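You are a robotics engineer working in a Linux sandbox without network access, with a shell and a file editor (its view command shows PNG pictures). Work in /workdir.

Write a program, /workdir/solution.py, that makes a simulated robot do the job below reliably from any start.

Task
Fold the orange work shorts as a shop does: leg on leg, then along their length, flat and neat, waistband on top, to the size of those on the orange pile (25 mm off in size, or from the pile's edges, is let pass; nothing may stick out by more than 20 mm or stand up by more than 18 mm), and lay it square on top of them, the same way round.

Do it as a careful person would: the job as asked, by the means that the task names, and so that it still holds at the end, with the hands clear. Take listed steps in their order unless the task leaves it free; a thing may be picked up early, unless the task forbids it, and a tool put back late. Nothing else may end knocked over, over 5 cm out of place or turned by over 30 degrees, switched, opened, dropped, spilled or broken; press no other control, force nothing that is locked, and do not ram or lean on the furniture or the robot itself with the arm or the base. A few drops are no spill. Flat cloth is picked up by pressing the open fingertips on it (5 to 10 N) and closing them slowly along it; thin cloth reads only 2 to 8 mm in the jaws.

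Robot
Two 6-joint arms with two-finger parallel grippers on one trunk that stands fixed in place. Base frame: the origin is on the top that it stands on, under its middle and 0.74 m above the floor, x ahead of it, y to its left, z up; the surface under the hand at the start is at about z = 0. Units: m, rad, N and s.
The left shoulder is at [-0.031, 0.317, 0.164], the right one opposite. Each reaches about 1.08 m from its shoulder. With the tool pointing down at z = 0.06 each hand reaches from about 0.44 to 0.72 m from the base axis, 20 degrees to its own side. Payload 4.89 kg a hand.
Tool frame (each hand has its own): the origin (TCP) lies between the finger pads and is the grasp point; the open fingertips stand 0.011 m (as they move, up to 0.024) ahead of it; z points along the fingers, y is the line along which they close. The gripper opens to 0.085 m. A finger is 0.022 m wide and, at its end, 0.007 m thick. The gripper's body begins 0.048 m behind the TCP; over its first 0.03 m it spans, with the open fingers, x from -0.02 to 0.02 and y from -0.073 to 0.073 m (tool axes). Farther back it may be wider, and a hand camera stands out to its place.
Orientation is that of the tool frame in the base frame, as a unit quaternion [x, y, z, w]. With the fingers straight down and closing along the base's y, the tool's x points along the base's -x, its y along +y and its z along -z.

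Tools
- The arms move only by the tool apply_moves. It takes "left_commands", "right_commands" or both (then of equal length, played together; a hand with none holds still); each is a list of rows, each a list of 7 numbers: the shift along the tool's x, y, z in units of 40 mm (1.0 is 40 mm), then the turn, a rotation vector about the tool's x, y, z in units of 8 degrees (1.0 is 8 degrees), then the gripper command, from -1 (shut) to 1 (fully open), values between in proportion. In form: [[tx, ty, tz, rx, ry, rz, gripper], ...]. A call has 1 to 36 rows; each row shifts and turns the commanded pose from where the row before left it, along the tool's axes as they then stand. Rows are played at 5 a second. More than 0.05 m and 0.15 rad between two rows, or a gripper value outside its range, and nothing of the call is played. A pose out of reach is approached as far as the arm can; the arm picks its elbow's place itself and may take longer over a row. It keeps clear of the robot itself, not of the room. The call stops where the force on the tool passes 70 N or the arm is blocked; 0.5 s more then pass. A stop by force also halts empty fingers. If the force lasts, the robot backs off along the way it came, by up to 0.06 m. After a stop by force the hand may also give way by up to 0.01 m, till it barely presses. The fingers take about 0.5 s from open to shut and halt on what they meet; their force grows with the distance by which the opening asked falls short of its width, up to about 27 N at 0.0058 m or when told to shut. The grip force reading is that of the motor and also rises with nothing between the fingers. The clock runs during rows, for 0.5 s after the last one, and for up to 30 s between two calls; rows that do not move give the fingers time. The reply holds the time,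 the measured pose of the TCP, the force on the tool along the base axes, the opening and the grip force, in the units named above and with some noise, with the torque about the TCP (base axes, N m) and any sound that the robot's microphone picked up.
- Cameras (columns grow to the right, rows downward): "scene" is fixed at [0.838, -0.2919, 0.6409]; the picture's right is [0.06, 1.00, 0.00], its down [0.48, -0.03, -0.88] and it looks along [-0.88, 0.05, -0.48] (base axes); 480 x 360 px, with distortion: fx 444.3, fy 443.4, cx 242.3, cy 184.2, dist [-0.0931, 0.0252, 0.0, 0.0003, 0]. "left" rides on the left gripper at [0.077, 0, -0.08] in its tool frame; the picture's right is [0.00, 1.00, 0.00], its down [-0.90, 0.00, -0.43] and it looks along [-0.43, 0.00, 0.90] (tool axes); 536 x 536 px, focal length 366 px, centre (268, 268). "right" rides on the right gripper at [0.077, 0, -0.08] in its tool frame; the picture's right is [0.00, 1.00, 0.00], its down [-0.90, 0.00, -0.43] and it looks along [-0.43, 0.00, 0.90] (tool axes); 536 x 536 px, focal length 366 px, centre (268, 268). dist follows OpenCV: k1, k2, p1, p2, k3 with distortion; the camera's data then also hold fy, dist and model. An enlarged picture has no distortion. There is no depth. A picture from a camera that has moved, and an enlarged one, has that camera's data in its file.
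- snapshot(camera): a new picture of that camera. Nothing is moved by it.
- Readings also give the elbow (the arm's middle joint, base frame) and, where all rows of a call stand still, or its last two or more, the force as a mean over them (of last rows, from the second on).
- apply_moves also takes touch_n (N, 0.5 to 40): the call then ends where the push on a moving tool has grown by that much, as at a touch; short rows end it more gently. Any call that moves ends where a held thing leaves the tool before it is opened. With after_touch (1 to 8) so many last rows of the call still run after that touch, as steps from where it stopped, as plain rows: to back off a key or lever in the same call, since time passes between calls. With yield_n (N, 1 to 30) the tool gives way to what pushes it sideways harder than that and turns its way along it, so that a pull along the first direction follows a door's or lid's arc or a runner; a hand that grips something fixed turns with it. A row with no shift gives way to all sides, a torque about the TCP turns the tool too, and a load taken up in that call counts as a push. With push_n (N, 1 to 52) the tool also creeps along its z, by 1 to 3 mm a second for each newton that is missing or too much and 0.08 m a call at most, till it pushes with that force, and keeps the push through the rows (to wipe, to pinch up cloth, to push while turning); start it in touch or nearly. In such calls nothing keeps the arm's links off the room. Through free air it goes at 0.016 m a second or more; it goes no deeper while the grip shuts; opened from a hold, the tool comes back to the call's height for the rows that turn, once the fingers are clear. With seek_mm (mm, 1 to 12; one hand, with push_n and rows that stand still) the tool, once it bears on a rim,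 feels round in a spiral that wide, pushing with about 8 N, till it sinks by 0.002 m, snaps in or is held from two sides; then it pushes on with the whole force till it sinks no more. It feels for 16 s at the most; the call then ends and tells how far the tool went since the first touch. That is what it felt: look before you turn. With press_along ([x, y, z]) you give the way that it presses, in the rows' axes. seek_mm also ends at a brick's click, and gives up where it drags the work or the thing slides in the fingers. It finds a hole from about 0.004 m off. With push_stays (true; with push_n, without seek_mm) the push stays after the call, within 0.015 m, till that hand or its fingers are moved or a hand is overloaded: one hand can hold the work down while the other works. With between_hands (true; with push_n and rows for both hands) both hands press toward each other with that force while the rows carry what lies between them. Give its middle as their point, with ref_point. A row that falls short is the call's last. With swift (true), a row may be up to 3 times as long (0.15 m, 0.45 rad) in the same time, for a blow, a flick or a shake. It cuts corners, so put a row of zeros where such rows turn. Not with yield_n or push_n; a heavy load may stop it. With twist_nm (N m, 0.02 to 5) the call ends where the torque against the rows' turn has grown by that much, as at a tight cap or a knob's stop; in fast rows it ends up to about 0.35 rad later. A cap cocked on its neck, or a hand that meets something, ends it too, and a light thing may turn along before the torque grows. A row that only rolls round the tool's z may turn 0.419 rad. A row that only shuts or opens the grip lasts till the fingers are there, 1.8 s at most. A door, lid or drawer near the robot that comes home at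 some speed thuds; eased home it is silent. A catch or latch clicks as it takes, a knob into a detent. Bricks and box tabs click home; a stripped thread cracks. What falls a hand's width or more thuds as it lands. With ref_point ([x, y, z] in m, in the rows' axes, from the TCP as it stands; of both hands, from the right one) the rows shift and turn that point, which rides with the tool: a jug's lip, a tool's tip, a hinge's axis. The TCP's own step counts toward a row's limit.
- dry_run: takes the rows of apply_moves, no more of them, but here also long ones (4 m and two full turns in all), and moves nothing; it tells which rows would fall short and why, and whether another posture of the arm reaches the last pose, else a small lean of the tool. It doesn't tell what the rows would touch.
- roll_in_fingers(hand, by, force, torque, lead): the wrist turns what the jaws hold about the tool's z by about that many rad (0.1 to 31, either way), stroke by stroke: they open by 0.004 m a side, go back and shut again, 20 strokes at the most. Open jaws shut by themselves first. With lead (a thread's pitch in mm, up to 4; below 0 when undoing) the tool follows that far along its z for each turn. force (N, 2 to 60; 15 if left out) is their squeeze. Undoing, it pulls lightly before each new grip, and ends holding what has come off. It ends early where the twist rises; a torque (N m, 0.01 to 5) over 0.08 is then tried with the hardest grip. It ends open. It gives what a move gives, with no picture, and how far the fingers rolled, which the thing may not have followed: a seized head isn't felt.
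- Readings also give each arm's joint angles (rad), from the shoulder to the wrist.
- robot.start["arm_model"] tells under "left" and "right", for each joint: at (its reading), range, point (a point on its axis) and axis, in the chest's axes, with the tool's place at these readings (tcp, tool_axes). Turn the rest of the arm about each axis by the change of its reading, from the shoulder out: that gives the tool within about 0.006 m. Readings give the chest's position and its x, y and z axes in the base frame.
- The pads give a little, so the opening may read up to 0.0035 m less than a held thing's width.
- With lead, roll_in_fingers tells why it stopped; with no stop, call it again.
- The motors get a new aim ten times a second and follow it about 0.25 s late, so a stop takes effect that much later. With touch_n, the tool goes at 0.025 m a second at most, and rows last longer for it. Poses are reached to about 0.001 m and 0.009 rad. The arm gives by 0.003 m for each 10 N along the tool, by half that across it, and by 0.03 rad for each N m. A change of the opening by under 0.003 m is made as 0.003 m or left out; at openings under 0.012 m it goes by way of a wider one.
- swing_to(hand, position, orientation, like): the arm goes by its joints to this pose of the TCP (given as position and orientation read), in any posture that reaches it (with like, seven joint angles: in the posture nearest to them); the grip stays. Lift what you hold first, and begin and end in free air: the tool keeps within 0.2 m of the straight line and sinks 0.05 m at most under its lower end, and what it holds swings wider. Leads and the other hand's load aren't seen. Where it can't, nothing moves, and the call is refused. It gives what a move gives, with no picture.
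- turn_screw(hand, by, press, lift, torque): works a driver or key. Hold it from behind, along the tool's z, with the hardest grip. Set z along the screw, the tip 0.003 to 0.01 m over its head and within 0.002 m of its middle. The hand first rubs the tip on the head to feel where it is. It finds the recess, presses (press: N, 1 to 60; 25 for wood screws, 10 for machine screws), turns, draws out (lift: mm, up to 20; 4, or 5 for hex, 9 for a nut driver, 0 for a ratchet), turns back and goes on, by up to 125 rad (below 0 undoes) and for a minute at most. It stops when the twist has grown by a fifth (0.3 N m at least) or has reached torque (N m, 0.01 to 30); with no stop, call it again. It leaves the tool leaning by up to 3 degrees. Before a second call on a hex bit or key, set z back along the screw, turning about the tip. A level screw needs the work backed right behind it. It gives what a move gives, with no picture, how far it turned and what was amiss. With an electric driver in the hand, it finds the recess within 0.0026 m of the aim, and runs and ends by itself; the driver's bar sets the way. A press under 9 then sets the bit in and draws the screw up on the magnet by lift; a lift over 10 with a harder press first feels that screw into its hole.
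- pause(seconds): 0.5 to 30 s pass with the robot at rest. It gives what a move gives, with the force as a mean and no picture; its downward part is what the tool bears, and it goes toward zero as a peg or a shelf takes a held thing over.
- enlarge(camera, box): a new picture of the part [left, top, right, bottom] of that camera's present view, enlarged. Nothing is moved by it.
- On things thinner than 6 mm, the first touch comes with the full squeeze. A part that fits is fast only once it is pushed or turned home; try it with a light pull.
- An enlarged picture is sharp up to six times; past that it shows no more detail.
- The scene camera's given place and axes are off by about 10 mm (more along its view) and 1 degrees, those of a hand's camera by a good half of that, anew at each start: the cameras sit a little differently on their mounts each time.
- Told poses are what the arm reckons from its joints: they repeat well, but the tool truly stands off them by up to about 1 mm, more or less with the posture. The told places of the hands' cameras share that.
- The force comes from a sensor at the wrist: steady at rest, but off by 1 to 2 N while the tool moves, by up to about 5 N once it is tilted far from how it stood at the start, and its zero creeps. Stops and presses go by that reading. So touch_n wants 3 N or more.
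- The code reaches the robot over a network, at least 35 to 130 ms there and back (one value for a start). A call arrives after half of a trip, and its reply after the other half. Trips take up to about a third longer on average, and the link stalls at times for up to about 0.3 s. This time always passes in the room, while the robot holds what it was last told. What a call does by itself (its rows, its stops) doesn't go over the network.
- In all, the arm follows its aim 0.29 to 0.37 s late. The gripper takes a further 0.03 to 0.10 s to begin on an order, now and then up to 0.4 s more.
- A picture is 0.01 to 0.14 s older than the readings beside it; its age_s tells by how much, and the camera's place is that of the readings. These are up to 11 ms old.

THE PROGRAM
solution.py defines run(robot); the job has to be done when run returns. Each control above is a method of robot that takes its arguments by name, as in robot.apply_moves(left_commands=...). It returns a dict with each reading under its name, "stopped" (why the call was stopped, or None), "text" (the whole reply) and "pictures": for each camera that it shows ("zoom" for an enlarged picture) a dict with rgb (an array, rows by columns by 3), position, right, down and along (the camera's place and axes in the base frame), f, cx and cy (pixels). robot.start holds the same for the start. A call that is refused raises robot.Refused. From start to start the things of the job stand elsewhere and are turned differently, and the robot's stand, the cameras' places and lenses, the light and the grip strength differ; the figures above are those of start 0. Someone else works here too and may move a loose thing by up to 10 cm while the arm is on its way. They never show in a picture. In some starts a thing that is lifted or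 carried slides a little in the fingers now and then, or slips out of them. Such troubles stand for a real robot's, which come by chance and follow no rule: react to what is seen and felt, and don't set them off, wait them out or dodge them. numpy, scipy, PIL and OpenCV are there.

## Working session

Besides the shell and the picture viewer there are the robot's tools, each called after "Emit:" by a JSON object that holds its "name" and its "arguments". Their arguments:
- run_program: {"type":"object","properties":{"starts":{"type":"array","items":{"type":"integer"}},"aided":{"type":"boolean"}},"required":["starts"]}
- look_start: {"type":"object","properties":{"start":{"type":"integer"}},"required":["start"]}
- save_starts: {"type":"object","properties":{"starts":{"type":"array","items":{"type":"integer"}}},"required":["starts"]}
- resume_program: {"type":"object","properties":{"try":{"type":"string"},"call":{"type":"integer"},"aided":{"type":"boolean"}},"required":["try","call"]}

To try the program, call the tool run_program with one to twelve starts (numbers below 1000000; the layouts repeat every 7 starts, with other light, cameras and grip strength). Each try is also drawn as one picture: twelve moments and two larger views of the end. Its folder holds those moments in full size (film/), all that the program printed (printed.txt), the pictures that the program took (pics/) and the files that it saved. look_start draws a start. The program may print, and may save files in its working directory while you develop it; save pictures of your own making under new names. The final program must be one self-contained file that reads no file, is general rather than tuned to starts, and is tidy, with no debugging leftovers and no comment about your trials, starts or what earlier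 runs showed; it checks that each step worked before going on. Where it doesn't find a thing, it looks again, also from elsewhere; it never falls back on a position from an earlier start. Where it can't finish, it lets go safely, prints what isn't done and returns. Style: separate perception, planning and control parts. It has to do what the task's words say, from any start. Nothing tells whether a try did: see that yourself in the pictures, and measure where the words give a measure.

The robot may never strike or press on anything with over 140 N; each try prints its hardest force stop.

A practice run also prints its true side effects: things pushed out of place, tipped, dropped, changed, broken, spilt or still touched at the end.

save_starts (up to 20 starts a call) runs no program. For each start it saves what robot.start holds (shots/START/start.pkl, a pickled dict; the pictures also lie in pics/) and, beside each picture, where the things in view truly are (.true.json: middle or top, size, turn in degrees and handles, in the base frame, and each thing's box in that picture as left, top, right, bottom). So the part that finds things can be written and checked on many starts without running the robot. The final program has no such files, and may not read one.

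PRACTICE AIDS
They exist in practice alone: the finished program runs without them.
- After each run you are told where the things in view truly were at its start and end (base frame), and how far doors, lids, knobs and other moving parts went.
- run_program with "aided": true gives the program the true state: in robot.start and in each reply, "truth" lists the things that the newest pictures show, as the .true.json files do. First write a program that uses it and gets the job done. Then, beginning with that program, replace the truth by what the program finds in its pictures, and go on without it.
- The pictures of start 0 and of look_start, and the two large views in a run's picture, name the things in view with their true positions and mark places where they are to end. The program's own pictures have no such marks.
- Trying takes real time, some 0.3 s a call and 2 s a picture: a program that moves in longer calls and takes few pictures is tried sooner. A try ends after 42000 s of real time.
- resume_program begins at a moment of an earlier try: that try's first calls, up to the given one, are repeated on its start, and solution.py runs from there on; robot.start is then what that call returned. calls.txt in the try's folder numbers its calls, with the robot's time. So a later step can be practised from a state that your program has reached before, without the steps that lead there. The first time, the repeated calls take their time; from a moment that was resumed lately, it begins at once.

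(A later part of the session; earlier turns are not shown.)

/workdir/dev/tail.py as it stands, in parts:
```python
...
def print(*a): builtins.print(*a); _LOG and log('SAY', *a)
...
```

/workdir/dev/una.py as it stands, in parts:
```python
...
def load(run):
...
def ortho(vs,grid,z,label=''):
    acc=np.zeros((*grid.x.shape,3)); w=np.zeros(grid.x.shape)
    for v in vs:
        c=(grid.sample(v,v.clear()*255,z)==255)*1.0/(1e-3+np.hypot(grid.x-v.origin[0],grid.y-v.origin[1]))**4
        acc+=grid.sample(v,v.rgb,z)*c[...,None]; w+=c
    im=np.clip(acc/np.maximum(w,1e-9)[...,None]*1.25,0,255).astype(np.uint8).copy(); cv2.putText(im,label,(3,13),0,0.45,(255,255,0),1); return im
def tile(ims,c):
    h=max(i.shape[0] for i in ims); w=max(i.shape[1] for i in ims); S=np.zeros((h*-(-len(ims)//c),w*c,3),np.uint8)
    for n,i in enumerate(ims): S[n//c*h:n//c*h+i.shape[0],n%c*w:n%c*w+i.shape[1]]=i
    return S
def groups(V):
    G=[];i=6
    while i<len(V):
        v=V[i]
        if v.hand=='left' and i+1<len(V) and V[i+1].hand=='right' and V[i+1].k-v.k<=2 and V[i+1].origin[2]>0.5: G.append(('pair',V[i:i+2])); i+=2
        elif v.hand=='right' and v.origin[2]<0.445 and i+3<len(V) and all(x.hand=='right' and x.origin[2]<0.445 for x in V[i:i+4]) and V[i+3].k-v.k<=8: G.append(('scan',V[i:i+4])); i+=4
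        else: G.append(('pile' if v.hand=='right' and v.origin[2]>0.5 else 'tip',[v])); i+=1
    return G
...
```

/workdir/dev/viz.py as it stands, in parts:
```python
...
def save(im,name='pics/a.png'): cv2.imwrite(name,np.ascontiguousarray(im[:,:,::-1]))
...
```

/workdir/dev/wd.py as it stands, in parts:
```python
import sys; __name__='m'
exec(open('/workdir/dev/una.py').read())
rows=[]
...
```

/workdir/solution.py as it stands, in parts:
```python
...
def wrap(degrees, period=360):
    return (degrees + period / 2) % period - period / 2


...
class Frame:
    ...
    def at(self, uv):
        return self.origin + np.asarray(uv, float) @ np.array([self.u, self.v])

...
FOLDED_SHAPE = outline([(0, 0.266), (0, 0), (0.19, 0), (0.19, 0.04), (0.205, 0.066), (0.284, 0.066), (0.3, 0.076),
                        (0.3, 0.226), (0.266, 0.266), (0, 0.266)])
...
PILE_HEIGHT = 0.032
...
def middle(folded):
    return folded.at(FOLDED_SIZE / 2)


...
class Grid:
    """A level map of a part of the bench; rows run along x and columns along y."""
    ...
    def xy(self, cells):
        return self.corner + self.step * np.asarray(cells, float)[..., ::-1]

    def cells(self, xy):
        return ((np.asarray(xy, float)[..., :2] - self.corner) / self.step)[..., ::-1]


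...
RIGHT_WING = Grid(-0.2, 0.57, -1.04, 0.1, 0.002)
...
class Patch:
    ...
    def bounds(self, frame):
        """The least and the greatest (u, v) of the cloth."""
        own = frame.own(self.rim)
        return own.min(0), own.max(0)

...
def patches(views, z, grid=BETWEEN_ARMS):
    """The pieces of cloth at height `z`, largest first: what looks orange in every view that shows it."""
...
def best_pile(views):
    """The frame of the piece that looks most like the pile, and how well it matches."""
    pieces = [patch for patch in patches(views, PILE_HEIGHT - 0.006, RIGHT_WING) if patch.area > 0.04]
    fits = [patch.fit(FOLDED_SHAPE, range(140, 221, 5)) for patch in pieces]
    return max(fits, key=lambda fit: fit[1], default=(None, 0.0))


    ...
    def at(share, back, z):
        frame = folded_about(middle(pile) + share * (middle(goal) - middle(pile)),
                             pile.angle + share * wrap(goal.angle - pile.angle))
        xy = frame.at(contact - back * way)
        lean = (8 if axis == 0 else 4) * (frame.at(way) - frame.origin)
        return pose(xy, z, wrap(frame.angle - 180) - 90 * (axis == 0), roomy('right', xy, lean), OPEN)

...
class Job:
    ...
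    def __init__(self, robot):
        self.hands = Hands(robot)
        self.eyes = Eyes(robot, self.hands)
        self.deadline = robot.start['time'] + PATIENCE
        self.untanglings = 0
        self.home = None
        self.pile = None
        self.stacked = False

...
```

Emit:
{"name": "run_program", "arguments": {"starts": [192,193,194,195,196,197,198,199,200,201,202,203]}}

```text
start 192: the program ran to its end; ended at 232 s after 103 calls; force stops 0; side effects: none; picture: runs/026_start192/film.png
truly, at the start (base frame, m): orange work shorts middle [0.077, -0.173, 0.03], its own corners (two of the hem, then the upper outer ends) [[0.02, -0.175, 0.001], [0.109, -0.068, 0.002], [0.053, -0.143, 0.029], [0.187, -0.122, 0.002]], the middle of its top edge [0.156, -0.108, 0.002], 22% lying open
truly, at the end (base frame, m): orange work shorts middle [0.096, -0.69, 0.041], its own corners (two of the hem, then the upper outer ends) [[0.115, -0.852, 0.037], [0.177, -0.874, 0.024], [0.238, -0.756, 0.041], [0.234, -0.739, 0.052]], the middle of its top edge [0.26, -0.58, 0.035], 33% lying open
The shorts lie folded on the pile.

start 193: the program ran to its end; ended at 255 s after 113 calls; force stops 0; side effects: none; picture: runs/026_start193/film.png
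truly, at the start (base frame, m): orange work shorts middle [0.077, -0.173, 0.03], its own corners (two of the hem, then the upper outer ends) [[0.02, -0.175, 0.001], [0.109, -0.068, 0.002], [0.053, -0.143, 0.029], [0.187, -0.122, 0.002]], the middle of its top edge [0.156, -0.108, 0.002], 22% lying open; folded orange shorts middle [0.206, -0.673, 0.024], turned -77.0 degrees; folded orange shorts middle [0.192, -0.682, 0.008], turned -79.0 degrees
truly, at the end (base frame, m): orange work shorts middle [0.198, -0.653, 0.042], its own corners (two of the hem, then the upper outer ends) [[0.285, -0.778, 0.034], [0.342, -0.78, 0.034], [0.347, -0.641, 0.039], [0.34, -0.671, 0.051]], the middle of its top edge [0.297, -0.487, 0.054], 31% lying open; folded orange shorts middle [0.214, -0.672, 0.024], turned -70.0 degrees
The shorts lie folded on the pile.

start 194: the program ran to its end; ended at 251 s after 114 calls; force stops 0; side effects: none; picture: runs/026_start194/film.png
truly, at the start (base frame, m): orange work shorts middle [0.077, -0.173, 0.03], its own corners (two of the hem, then the upper outer ends) [[0.02, -0.175, 0.001], [0.109, -0.068, 0.002], [0.053, -0.143, 0.029], [0.187, -0.122, 0.002]], the middle of its top edge [0.156, -0.108, 0.002], 22% lying open; folded orange shorts middle [0.132, -0.688, 0.024], turned -77.0 degrees; folded orange shorts middle [0.117, -0.696, 0.008], turned -79.0 degrees
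truly, at the end (base frame, m): orange work shorts middle [0.118, -0.687, 0.041], its own corners (two of the hem, then the upper outer ends) [[0.209, -0.812, 0.033], [0.268, -0.817, 0.039], [0.271, -0.679, 0.04], [0.263, -0.7, 0.053]], the middle of its top edge [0.217, -0.517, 0.05], 32% lying open
The shorts lie folded on the pile.

start 195: the program ran to its end; ended at 251 s after 111 calls; force stops 0; side effects: none; picture: runs/026_start195/film.png
truly, at the start (base frame, m): orange work shorts middle [0.077, -0.173, 0.03], its own corners (two of the hem, then the upper outer ends) [[0.02, -0.175, 0.001], [0.109, -0.068, 0.002], [0.053, -0.143, 0.029], [0.187, -0.122, 0.002]], the middle of its top edge [0.156, -0.108, 0.002], 22% lying open
truly, at the end (base frame, m): orange work shorts middle [0.068, -0.669, 0.042], its own corners (two of the hem, then the upper outer ends) [[0.166, -0.807, 0.035], [0.199, -0.776, 0.044], [0.222, -0.661, 0.04], [0.212, -0.689, 0.051]], the middle of its top edge [0.175, -0.515, 0.052], 31% lying open
The shorts lie folded on the pile.

start 196: the program ran to its end; ended at 319 s after 142 calls; force stops 0; side effects: none; picture: runs/026_start196/film.png
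truly, at the start (base frame, m): orange work shorts middle [0.077, -0.173, 0.03], its own corners (two of the hem, then the upper outer ends) [[0.02, -0.175, 0.001], [0.109, -0.068, 0.002], [0.053, -0.143, 0.029], [0.187, -0.122, 0.002]], the middle of its top edge [0.156, -0.108, 0.002], 22% lying open; folded orange shorts middle [0.207, -0.688, 0.024], turned -84.0 degrees; folded orange shorts middle [0.19, -0.699, 0.008], turned -86.0 degrees
truly, at the end (base frame, m): orange work shorts middle [0.2, -0.673, 0.042], its own corners (two of the hem, then the upper outer ends) [[0.274, -0.811, 0.034], [0.326, -0.804, 0.028], [0.347, -0.668, 0.04], [0.345, -0.688, 0.047]], the middle of its top edge [0.304, -0.514, 0.049], 31% lying open; folded orange shorts middle [0.213, -0.693, 0.024], turned -76.0 degrees
The shorts lie folded on the pile.

start 197: the program ran to its end; ended at 513 s after 221 calls; force stops 0; side effects: none; picture: runs/026_start197/film.png
truly, at the start (base frame, m): orange work shorts middle [0.077, -0.173, 0.03], its own corners (two of the hem, then the upper outer ends) [[0.02, -0.175, 0.001], [0.109, -0.068, 0.002], [0.053, -0.143, 0.029], [0.187, -0.122, 0.002]], the middle of its top edge [0.156, -0.108, 0.002], 22% lying open
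truly, at the end (base frame, m): orange work shorts middle [0.064, -0.659, 0.042], its own corners (two of the hem, then the upper outer ends) [[0.123, -0.808, 0.033], [0.151, -0.794, 0.036], [0.217, -0.681, 0.04], [0.213, -0.706, 0.056]], the middle of its top edge [0.2, -0.514, 0.05], 32% lying open
The shorts lie folded on the pile.

start 198: the program ran to its end; ended at 232 s after 103 calls; force stops 0; side effects: none; picture: runs/026_start198/film.png
truly, at the start (base frame, m): orange work shorts middle [0.077, -0.173, 0.03], its own corners (two of the hem, then the upper outer ends) [[0.02, -0.175, 0.001], [0.109, -0.068, 0.002], [0.053, -0.143, 0.029], [0.187, -0.122, 0.002]], the middle of its top edge [0.156, -0.108, 0.002], 22% lying open; folded orange shorts middle [0.135, -0.678, 0.024], turned -81.0 degrees; folded orange shorts middle [0.12, -0.688, 0.008], turned -84.0 degrees
truly, at the end (base frame, m): orange work shorts middle [0.123, -0.665, 0.042], its own corners (two of the hem, then the upper outer ends) [[0.225, -0.796, 0.034], [0.267, -0.804, 0.032], [0.274, -0.656, 0.04], [0.266, -0.683, 0.055]], the middle of its top edge [0.224, -0.5, 0.054], 32% lying open
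The shorts lie folded on the pile.

start 199: the program ran to its end; ended at 251 s after 114 calls; force stops 0; side effects: none; picture: runs/026_start199/film.png
truly, at the start (base frame, m): orange work shorts middle [0.077, -0.173, 0.03], its own corners (two of the hem, then the upper outer ends) [[0.02, -0.175, 0.001], [0.109, -0.068, 0.002], [0.053, -0.143, 0.029], [0.187, -0.122, 0.002]], the middle of its top edge [0.156, -0.108, 0.002], 22% lying open; folded orange shorts middle [0.109, -0.703, 0.024], turned -100.0 degrees; folded orange shorts middle [0.092, -0.704, 0.008], turned -102.0 degrees
truly, at the end (base frame, m): orange work shorts middle [0.106, -0.688, 0.041], its own corners (two of the hem, then the upper outer ends) [[0.129, -0.849, 0.034], [0.19, -0.866, 0.024], [0.246, -0.736, 0.038], [0.245, -0.733, 0.055]], the middle of its top edge [0.257, -0.559, 0.039], 31% lying open
The shorts lie folded on the pile.

start 200: the program ran to its end; ended at 260 s after 122 calls; force stops 0; side effects: none; picture: runs/026_start200/film.png
truly, at the start (base frame, m): orange work shorts middle [0.077, -0.173, 0.03], its own corners (two of the hem, then the upper outer ends) [[0.02, -0.175, 0.001], [0.109, -0.068, 0.002], [0.053, -0.143, 0.029], [0.187, -0.122, 0.002]], the middle of its top edge [0.156, -0.108, 0.002], 22% lying open; folded orange shorts middle [0.206, -0.673, 0.024], turned -77.0 degrees
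truly, at the end (base frame, m): orange work shorts middle [0.199, -0.654, 0.042], its own corners (two of the hem, then the upper outer ends) [[0.292, -0.769, 0.034], [0.351, -0.777, 0.035], [0.351, -0.661, 0.039], [0.347, -0.648, 0.057]], the middle of its top edge [0.299, -0.49, 0.035], 31% lying open; folded orange shorts middle [0.215, -0.678, 0.024], turned -70.0 degrees
The shorts lie folded on the pile.

start 201: the program ran to its end; ended at 225 s after 101 calls; force stops 0; side effects: none; picture: runs/026_start201/film.png
truly, at the start (base frame, m): orange work shorts middle [0.077, -0.173, 0.03], its own corners (two of the hem, then the upper outer ends) [[0.02, -0.175, 0.001], [0.109, -0.068, 0.002], [0.053, -0.143, 0.029], [0.187, -0.122, 0.002]], the middle of its top edge [0.156, -0.108, 0.002], 22% lying open
truly, at the end (base frame, m): orange work shorts middle [0.12, -0.673, 0.041], its own corners (two of the hem, then the upper outer ends) [[0.209, -0.8, 0.033], [0.278, -0.774, 0.036], [0.262, -0.642, 0.037], [0.268, -0.673, 0.052]], the middle of its top edge [0.203, -0.499, 0.052], 32% lying open
The shorts lie folded on the pile.

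start 202: the program ran to its end; ended at 260 s after 114 calls; force stops 0; side effects: none; picture: runs/026_start202/film.png
truly, at the start (base frame, m): orange work shorts middle [0.077, -0.173, 0.03], its own corners (two of the hem, then the upper outer ends) [[0.02, -0.175, 0.001], [0.109, -0.068, 0.002], [0.053, -0.143, 0.029], [0.187, -0.122, 0.002]], the middle of its top edge [0.156, -0.108, 0.002], 22% lying open
truly, at the end (base frame, m): orange work shorts middle [0.062, -0.663, 0.042], its own corners (two of the hem, then the upper outer ends) [[0.135, -0.802, 0.034], [0.192, -0.785, 0.048], [0.21, -0.681, 0.038], [0.21, -0.691, 0.055]], the middle of its top edge [0.182, -0.51, 0.044], 31% lying open
The shorts lie folded on the pile.

start 203: the program ran to its end; ended at 876 s after 372 calls; force stops 0; side effects: none; picture: runs/026_start203/film.png
truly, at the start (base frame, m): orange work shorts middle [0.077, -0.173, 0.03], its own corners (two of the hem, then the upper outer ends) [[0.02, -0.175, 0.001], [0.109, -0.068, 0.002], [0.053, -0.143, 0.029], [0.187, -0.122, 0.002]], the middle of its top edge [0.156, -0.108, 0.002], 22% lying open; folded orange shorts middle [0.207, -0.688, 0.024], turned -84.0 degrees; folded orange shorts middle [0.19, -0.699, 0.008], turned -86.0 degrees
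truly, at the end (base frame, m): orange work shorts middle [0.202, -0.676, 0.042], its own corners (two of the hem, then the upper outer ends) [[0.308, -0.806, 0.042], [0.29, -0.816, 0.034], [0.348, -0.724, 0.04], [0.346, -0.682, 0.042]], the middle of its top edge [0.321, -0.536, 0.045], 30% lying open; folded orange shorts middle [0.212, -0.698, 0.024], turned -80.0 degrees
The shorts lie folded on the pile.
```

```bash
cd /workdir && cmp solution.py dev/old/solution_026.py && cmp solution.py runs/026_start203/solution.py && echo "same file as tried" && python3 dev/una.py 026 2>&1 | cut -c1-200; cat runs/026_*/printed.txt | sort | uniq -c
```

```text
same file as tried
192 112 match 0.94 top 0.0585 median 0.0495 | packet [-0.01  -0.005] [0.305 0.276] size [0.315 0.282] | all orange [-0.007 -0.004] [0.299 0.274]
193 124 match 0.93 top 0.057 median 0.0495 | packet [-0.01 -0.01] [0.302 0.273] size [0.312 0.282] | all orange [-0.007 -0.009] [0.298 0.272]
194 124 match 0.82 top 0.057 median 0.0495 | packet [-0.002 -0.004] [0.307 0.281] size [0.309 0.285] | all orange [-0.001 -0.001] [0.307 0.279]
195 122 match 0.95 top 0.057 median 0.0495 | packet [-0.004 -0.005] [0.301 0.274] size [0.305 0.279] | all orange [-0.001 -0.006] [0.3   0.275]
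196 158 match 0.85 top 0.0585 median 0.051 | packet [-0.008 -0.004] [0.303 0.266] size [0.311 0.27 ] | all orange [-0.003 -0.002] [0.299 0.262]
197 246 match 0.89 top 0.057 median 0.0495 | packet [-0.006 -0.003] [0.302 0.282] size [0.308 0.285] | all orange [-0.004 -0.001] [0.298 0.279]
198 113 match 0.91 top 0.0585 median 0.0495 | packet [-0.008 -0.002] [0.307 0.277] size [0.315 0.279] | all orange [-0.005  0.001] [0.303 0.275]
199 125 match 0.95 top 0.0585 median 0.0495 | packet [-0.01  -0.005] [0.311 0.269] size [0.321 0.273] | all orange [-0.008 -0.003] [0.307 0.269]
200 134 match 0.93 top 0.06 median 0.0495 | packet [-0.013 -0.009] [0.296 0.27 ] size [0.309 0.279] | all orange [-0.013 -0.007] [0.297 0.269]
201 110 match 0.88 top 0.057 median 0.0495 | packet [-0.01  -0.001] [0.301 0.273] size [0.311 0.274] | all orange [-0.008  0.001] [0.299 0.269]
202 125 match 0.9 top 0.0585 median 0.0495 | packet [-0.008 -0.   ] [0.301 0.276] size [0.309 0.276] | all orange [-0.007  0.   ] [0.296 0.276]
203 408 match 0.9 top 0.057 median 0.0495 | packet [-0.004 -0.004] [0.297 0.269] size [0.301 0.273] | all orange [-0.002 -0.003] [0.296 0.264]
     12 The shorts lie folded on the pile.
```

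View /workdir/pics/a.png

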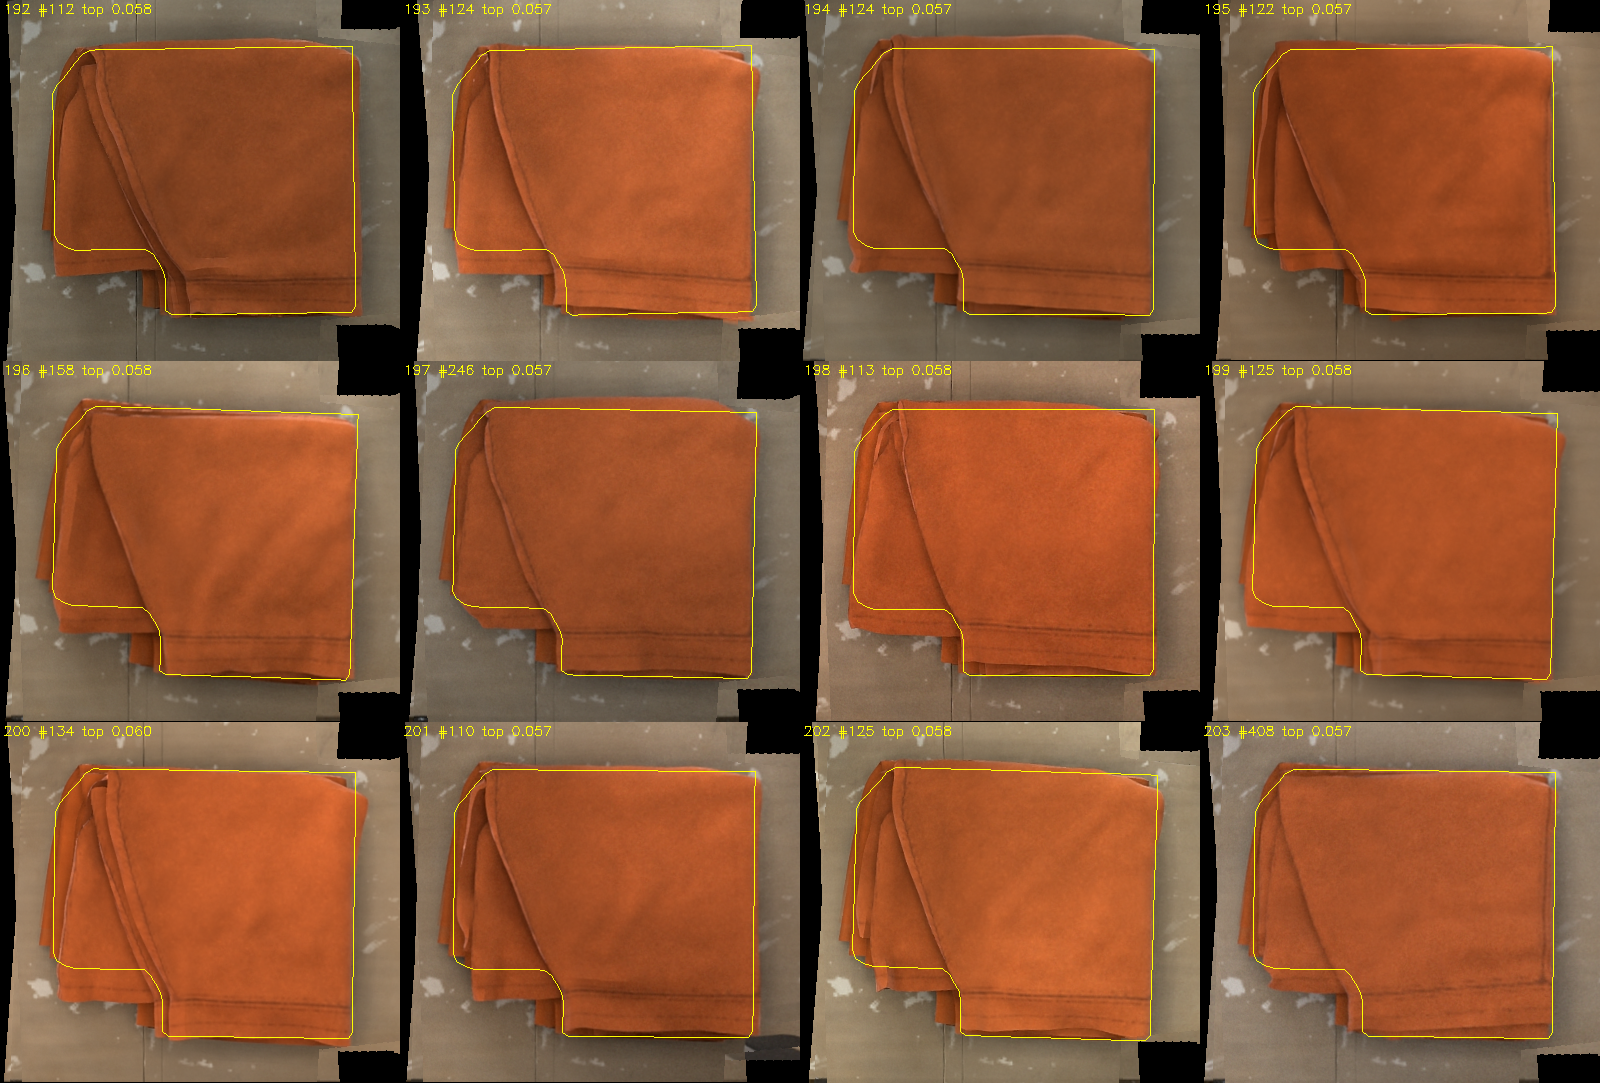

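View /workdir/pics/b.png

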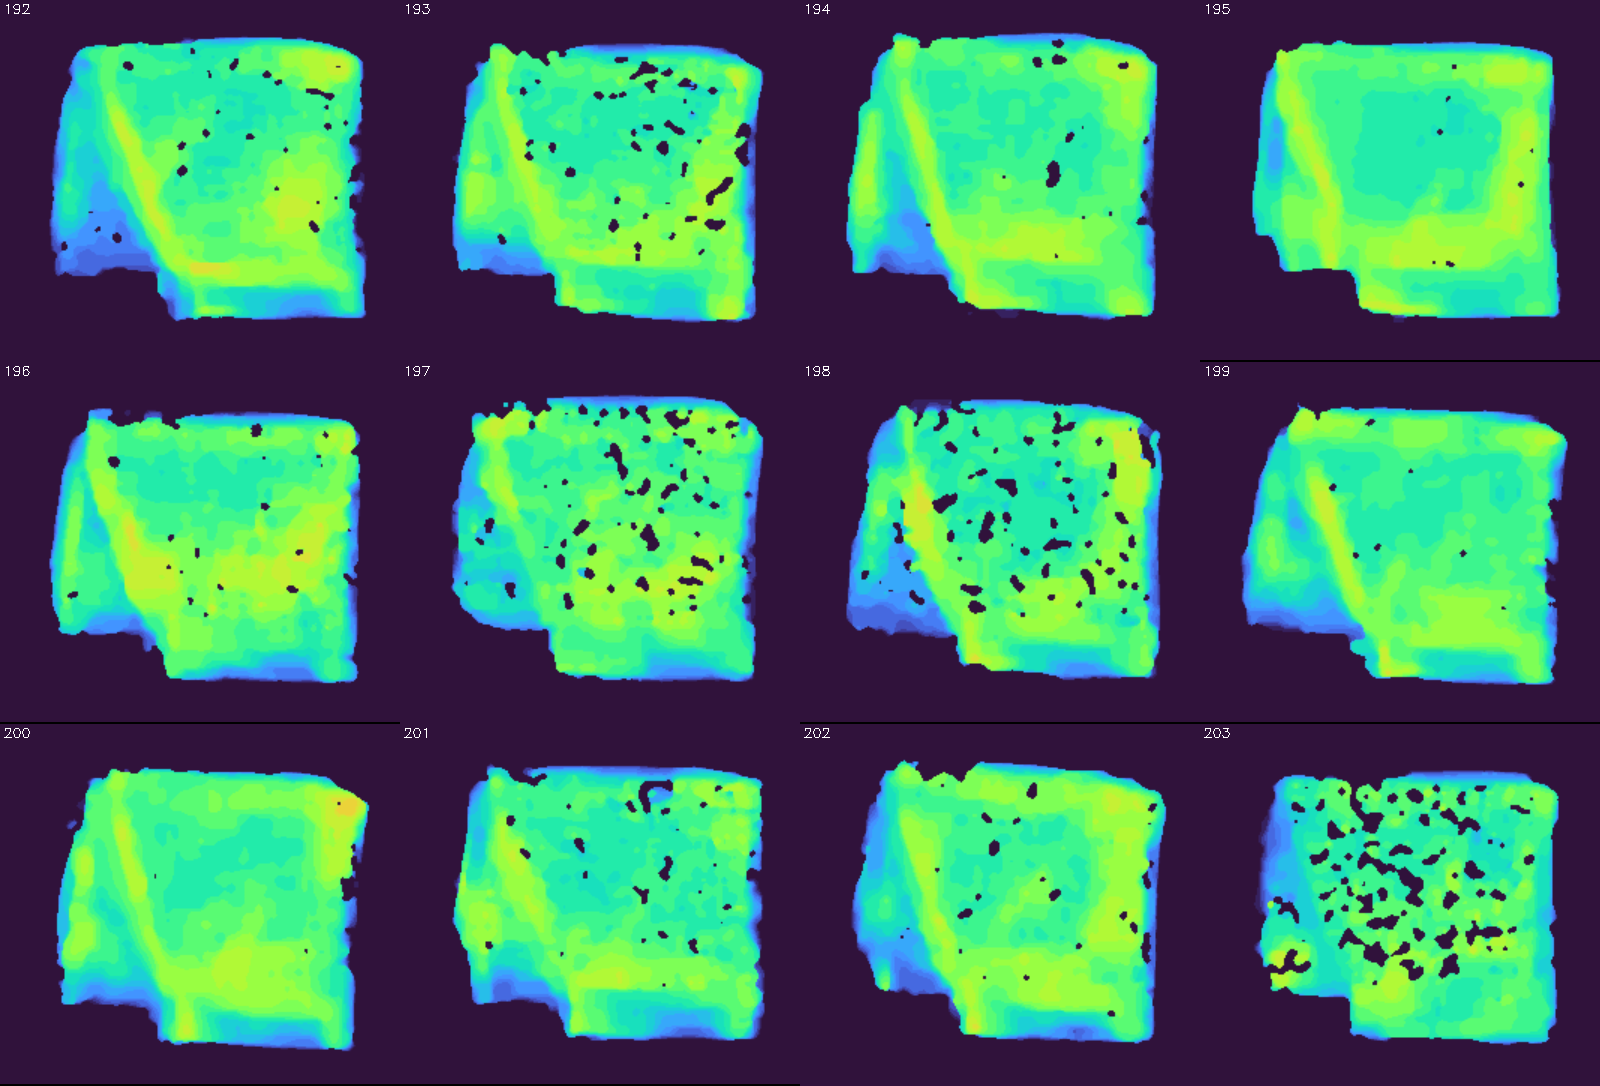

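```bash
cd /workdir && cat > dev/fin.py <<'E'
import sys; __name__='m'
exec(open('/workdir/dev/una.py').read())
ims=[]
for run in sorted(glob.glob('/workdir/runs/026_*')):
    s=run.split('start')[1]; G=groups(load(run)); P=[g[1] for g in G if g[0]=='pile']
    n=0; unt=0
    for kind,vs in G:
        if kind=='tip': n+=1
        if kind=='pair': unt+=n>1; n=0
    home,_=best_pile(P[0]); end,m=best_pile(P[-1]); xy=middle(end)
    p=max(patches(P[-1],PILE_HEIGHT+0.006,RIGHT_WING),key=lambda q:q.area); lo,hi=p.bounds(end)
    print(s,'untanglings',unt,'pile off by',round(float(np.linalg.norm(xy-middle(home))),3),'turned',round(wrap(end.angle-home.angle),1),'whole stack size',hi-lo)
    g=Grid(xy[0]-0.2,xy[0]+0.2,xy[1]-0.22,xy[1]+0.22,0.0012); im=ortho(P[-1],g,0.04,s)
    cv2.polylines(im,[g.cells(home.at(FOLDED_SHAPE)).round().astype(np.int32)],True,(255,255,0),1); ims.append(im)
Image.fromarray(tile(ims,4)).save('/workdir/pics/a.png')
E
python3 dev/fin.py; grep -nE 'open\(|pickle|truth|import ' solution.py; cmp solution.py dev/old/solution_026.py && echo unchanged
```

```text
192 untanglings 1 pile off by 0.011 turned 3.1 whole stack size [0.313 0.292]
193 untanglings 1 pile off by 0.005 turned 0.5 whole stack size [0.315 0.285]
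194 untanglings 1 pile off by 0.019 turned 2.2 whole stack size [0.317 0.294]
195 untanglings 1 pile off by 0.018 turned 10.1 whole stack size [0.313 0.286]
196 untanglings 2 pile off by 0.014 turned 4.2 whole stack size [0.315 0.278]
197 untanglings 5 pile off by 0.013 turned 0.9 whole stack size [0.309 0.297]
198 untanglings 1 pile off by 0.014 turned 9.1 whole stack size [0.315 0.294]
199 untanglings 1 pile off by 0.008 turned 4.7 whole stack size [0.321 0.279]
200 untanglings 1 pile off by 0.007 turned 1.3 whole stack size [0.31  0.286]
201 untanglings 1 pile off by 0.007 turned 7.6 whole stack size [0.314 0.286]
202 untanglings 1 pile off by 0.016 turned 4.7 whole stack size [0.31 0.29]
203 untanglings 11 pile off by 0.012 turned 2.1 whole stack size [0.303 0.275]
8:import copy
9:from collections import namedtuple
11:import cv2
12:import numpy as np
13:from scipy import ndimage
14:from scipy.optimize import least_squares
15:from scipy.spatial.transform import Rotation
unchanged
```

View /workdir/pics/a.png

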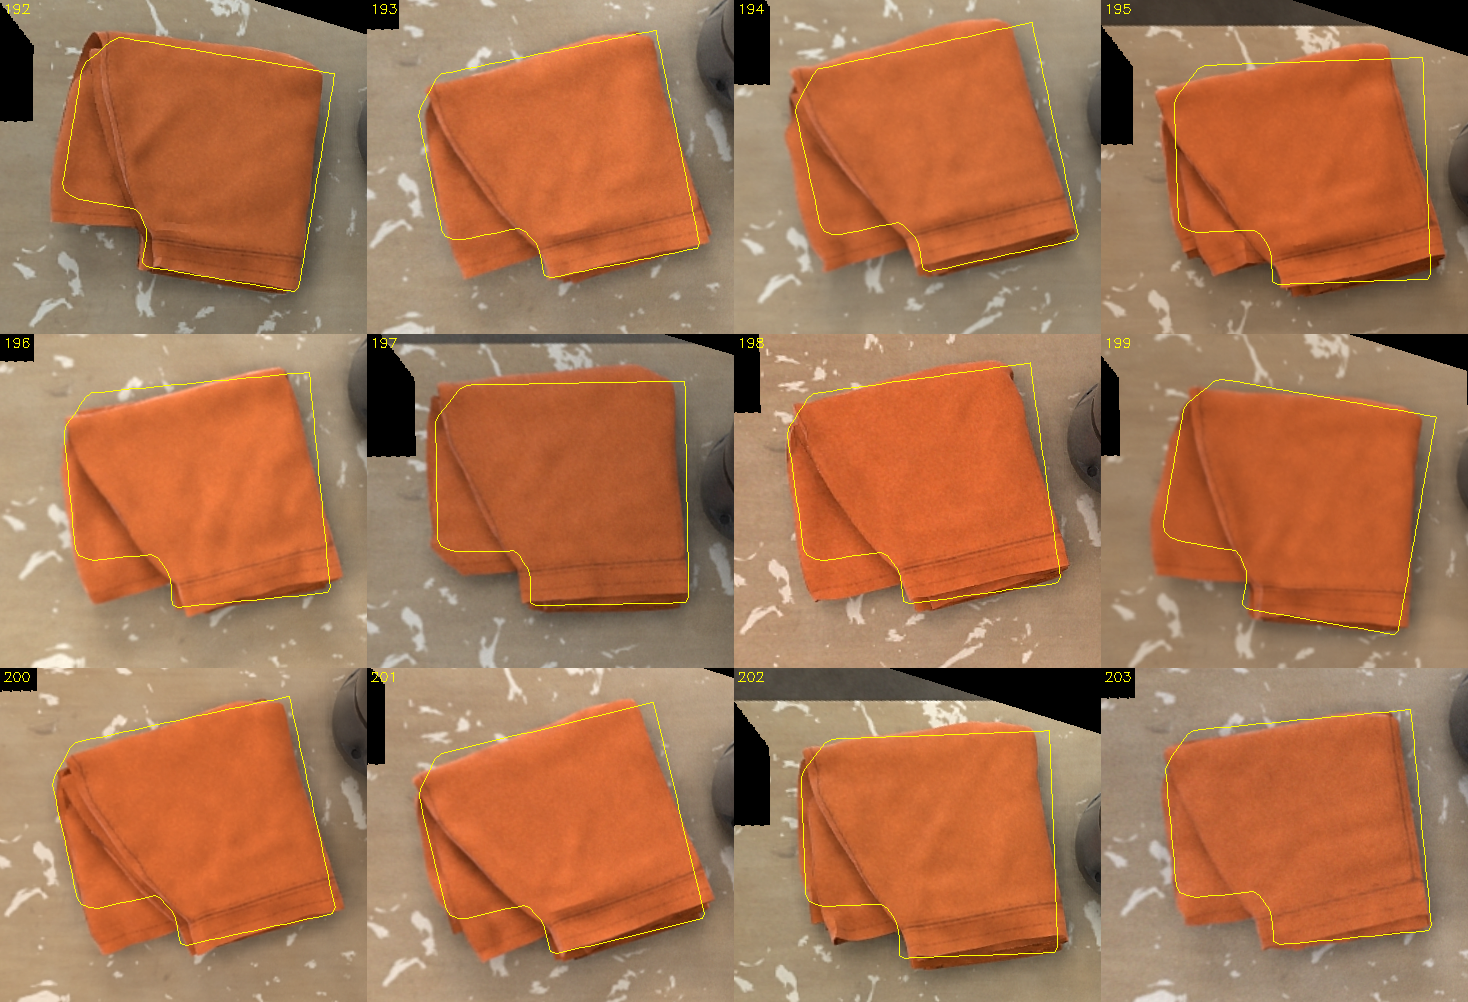

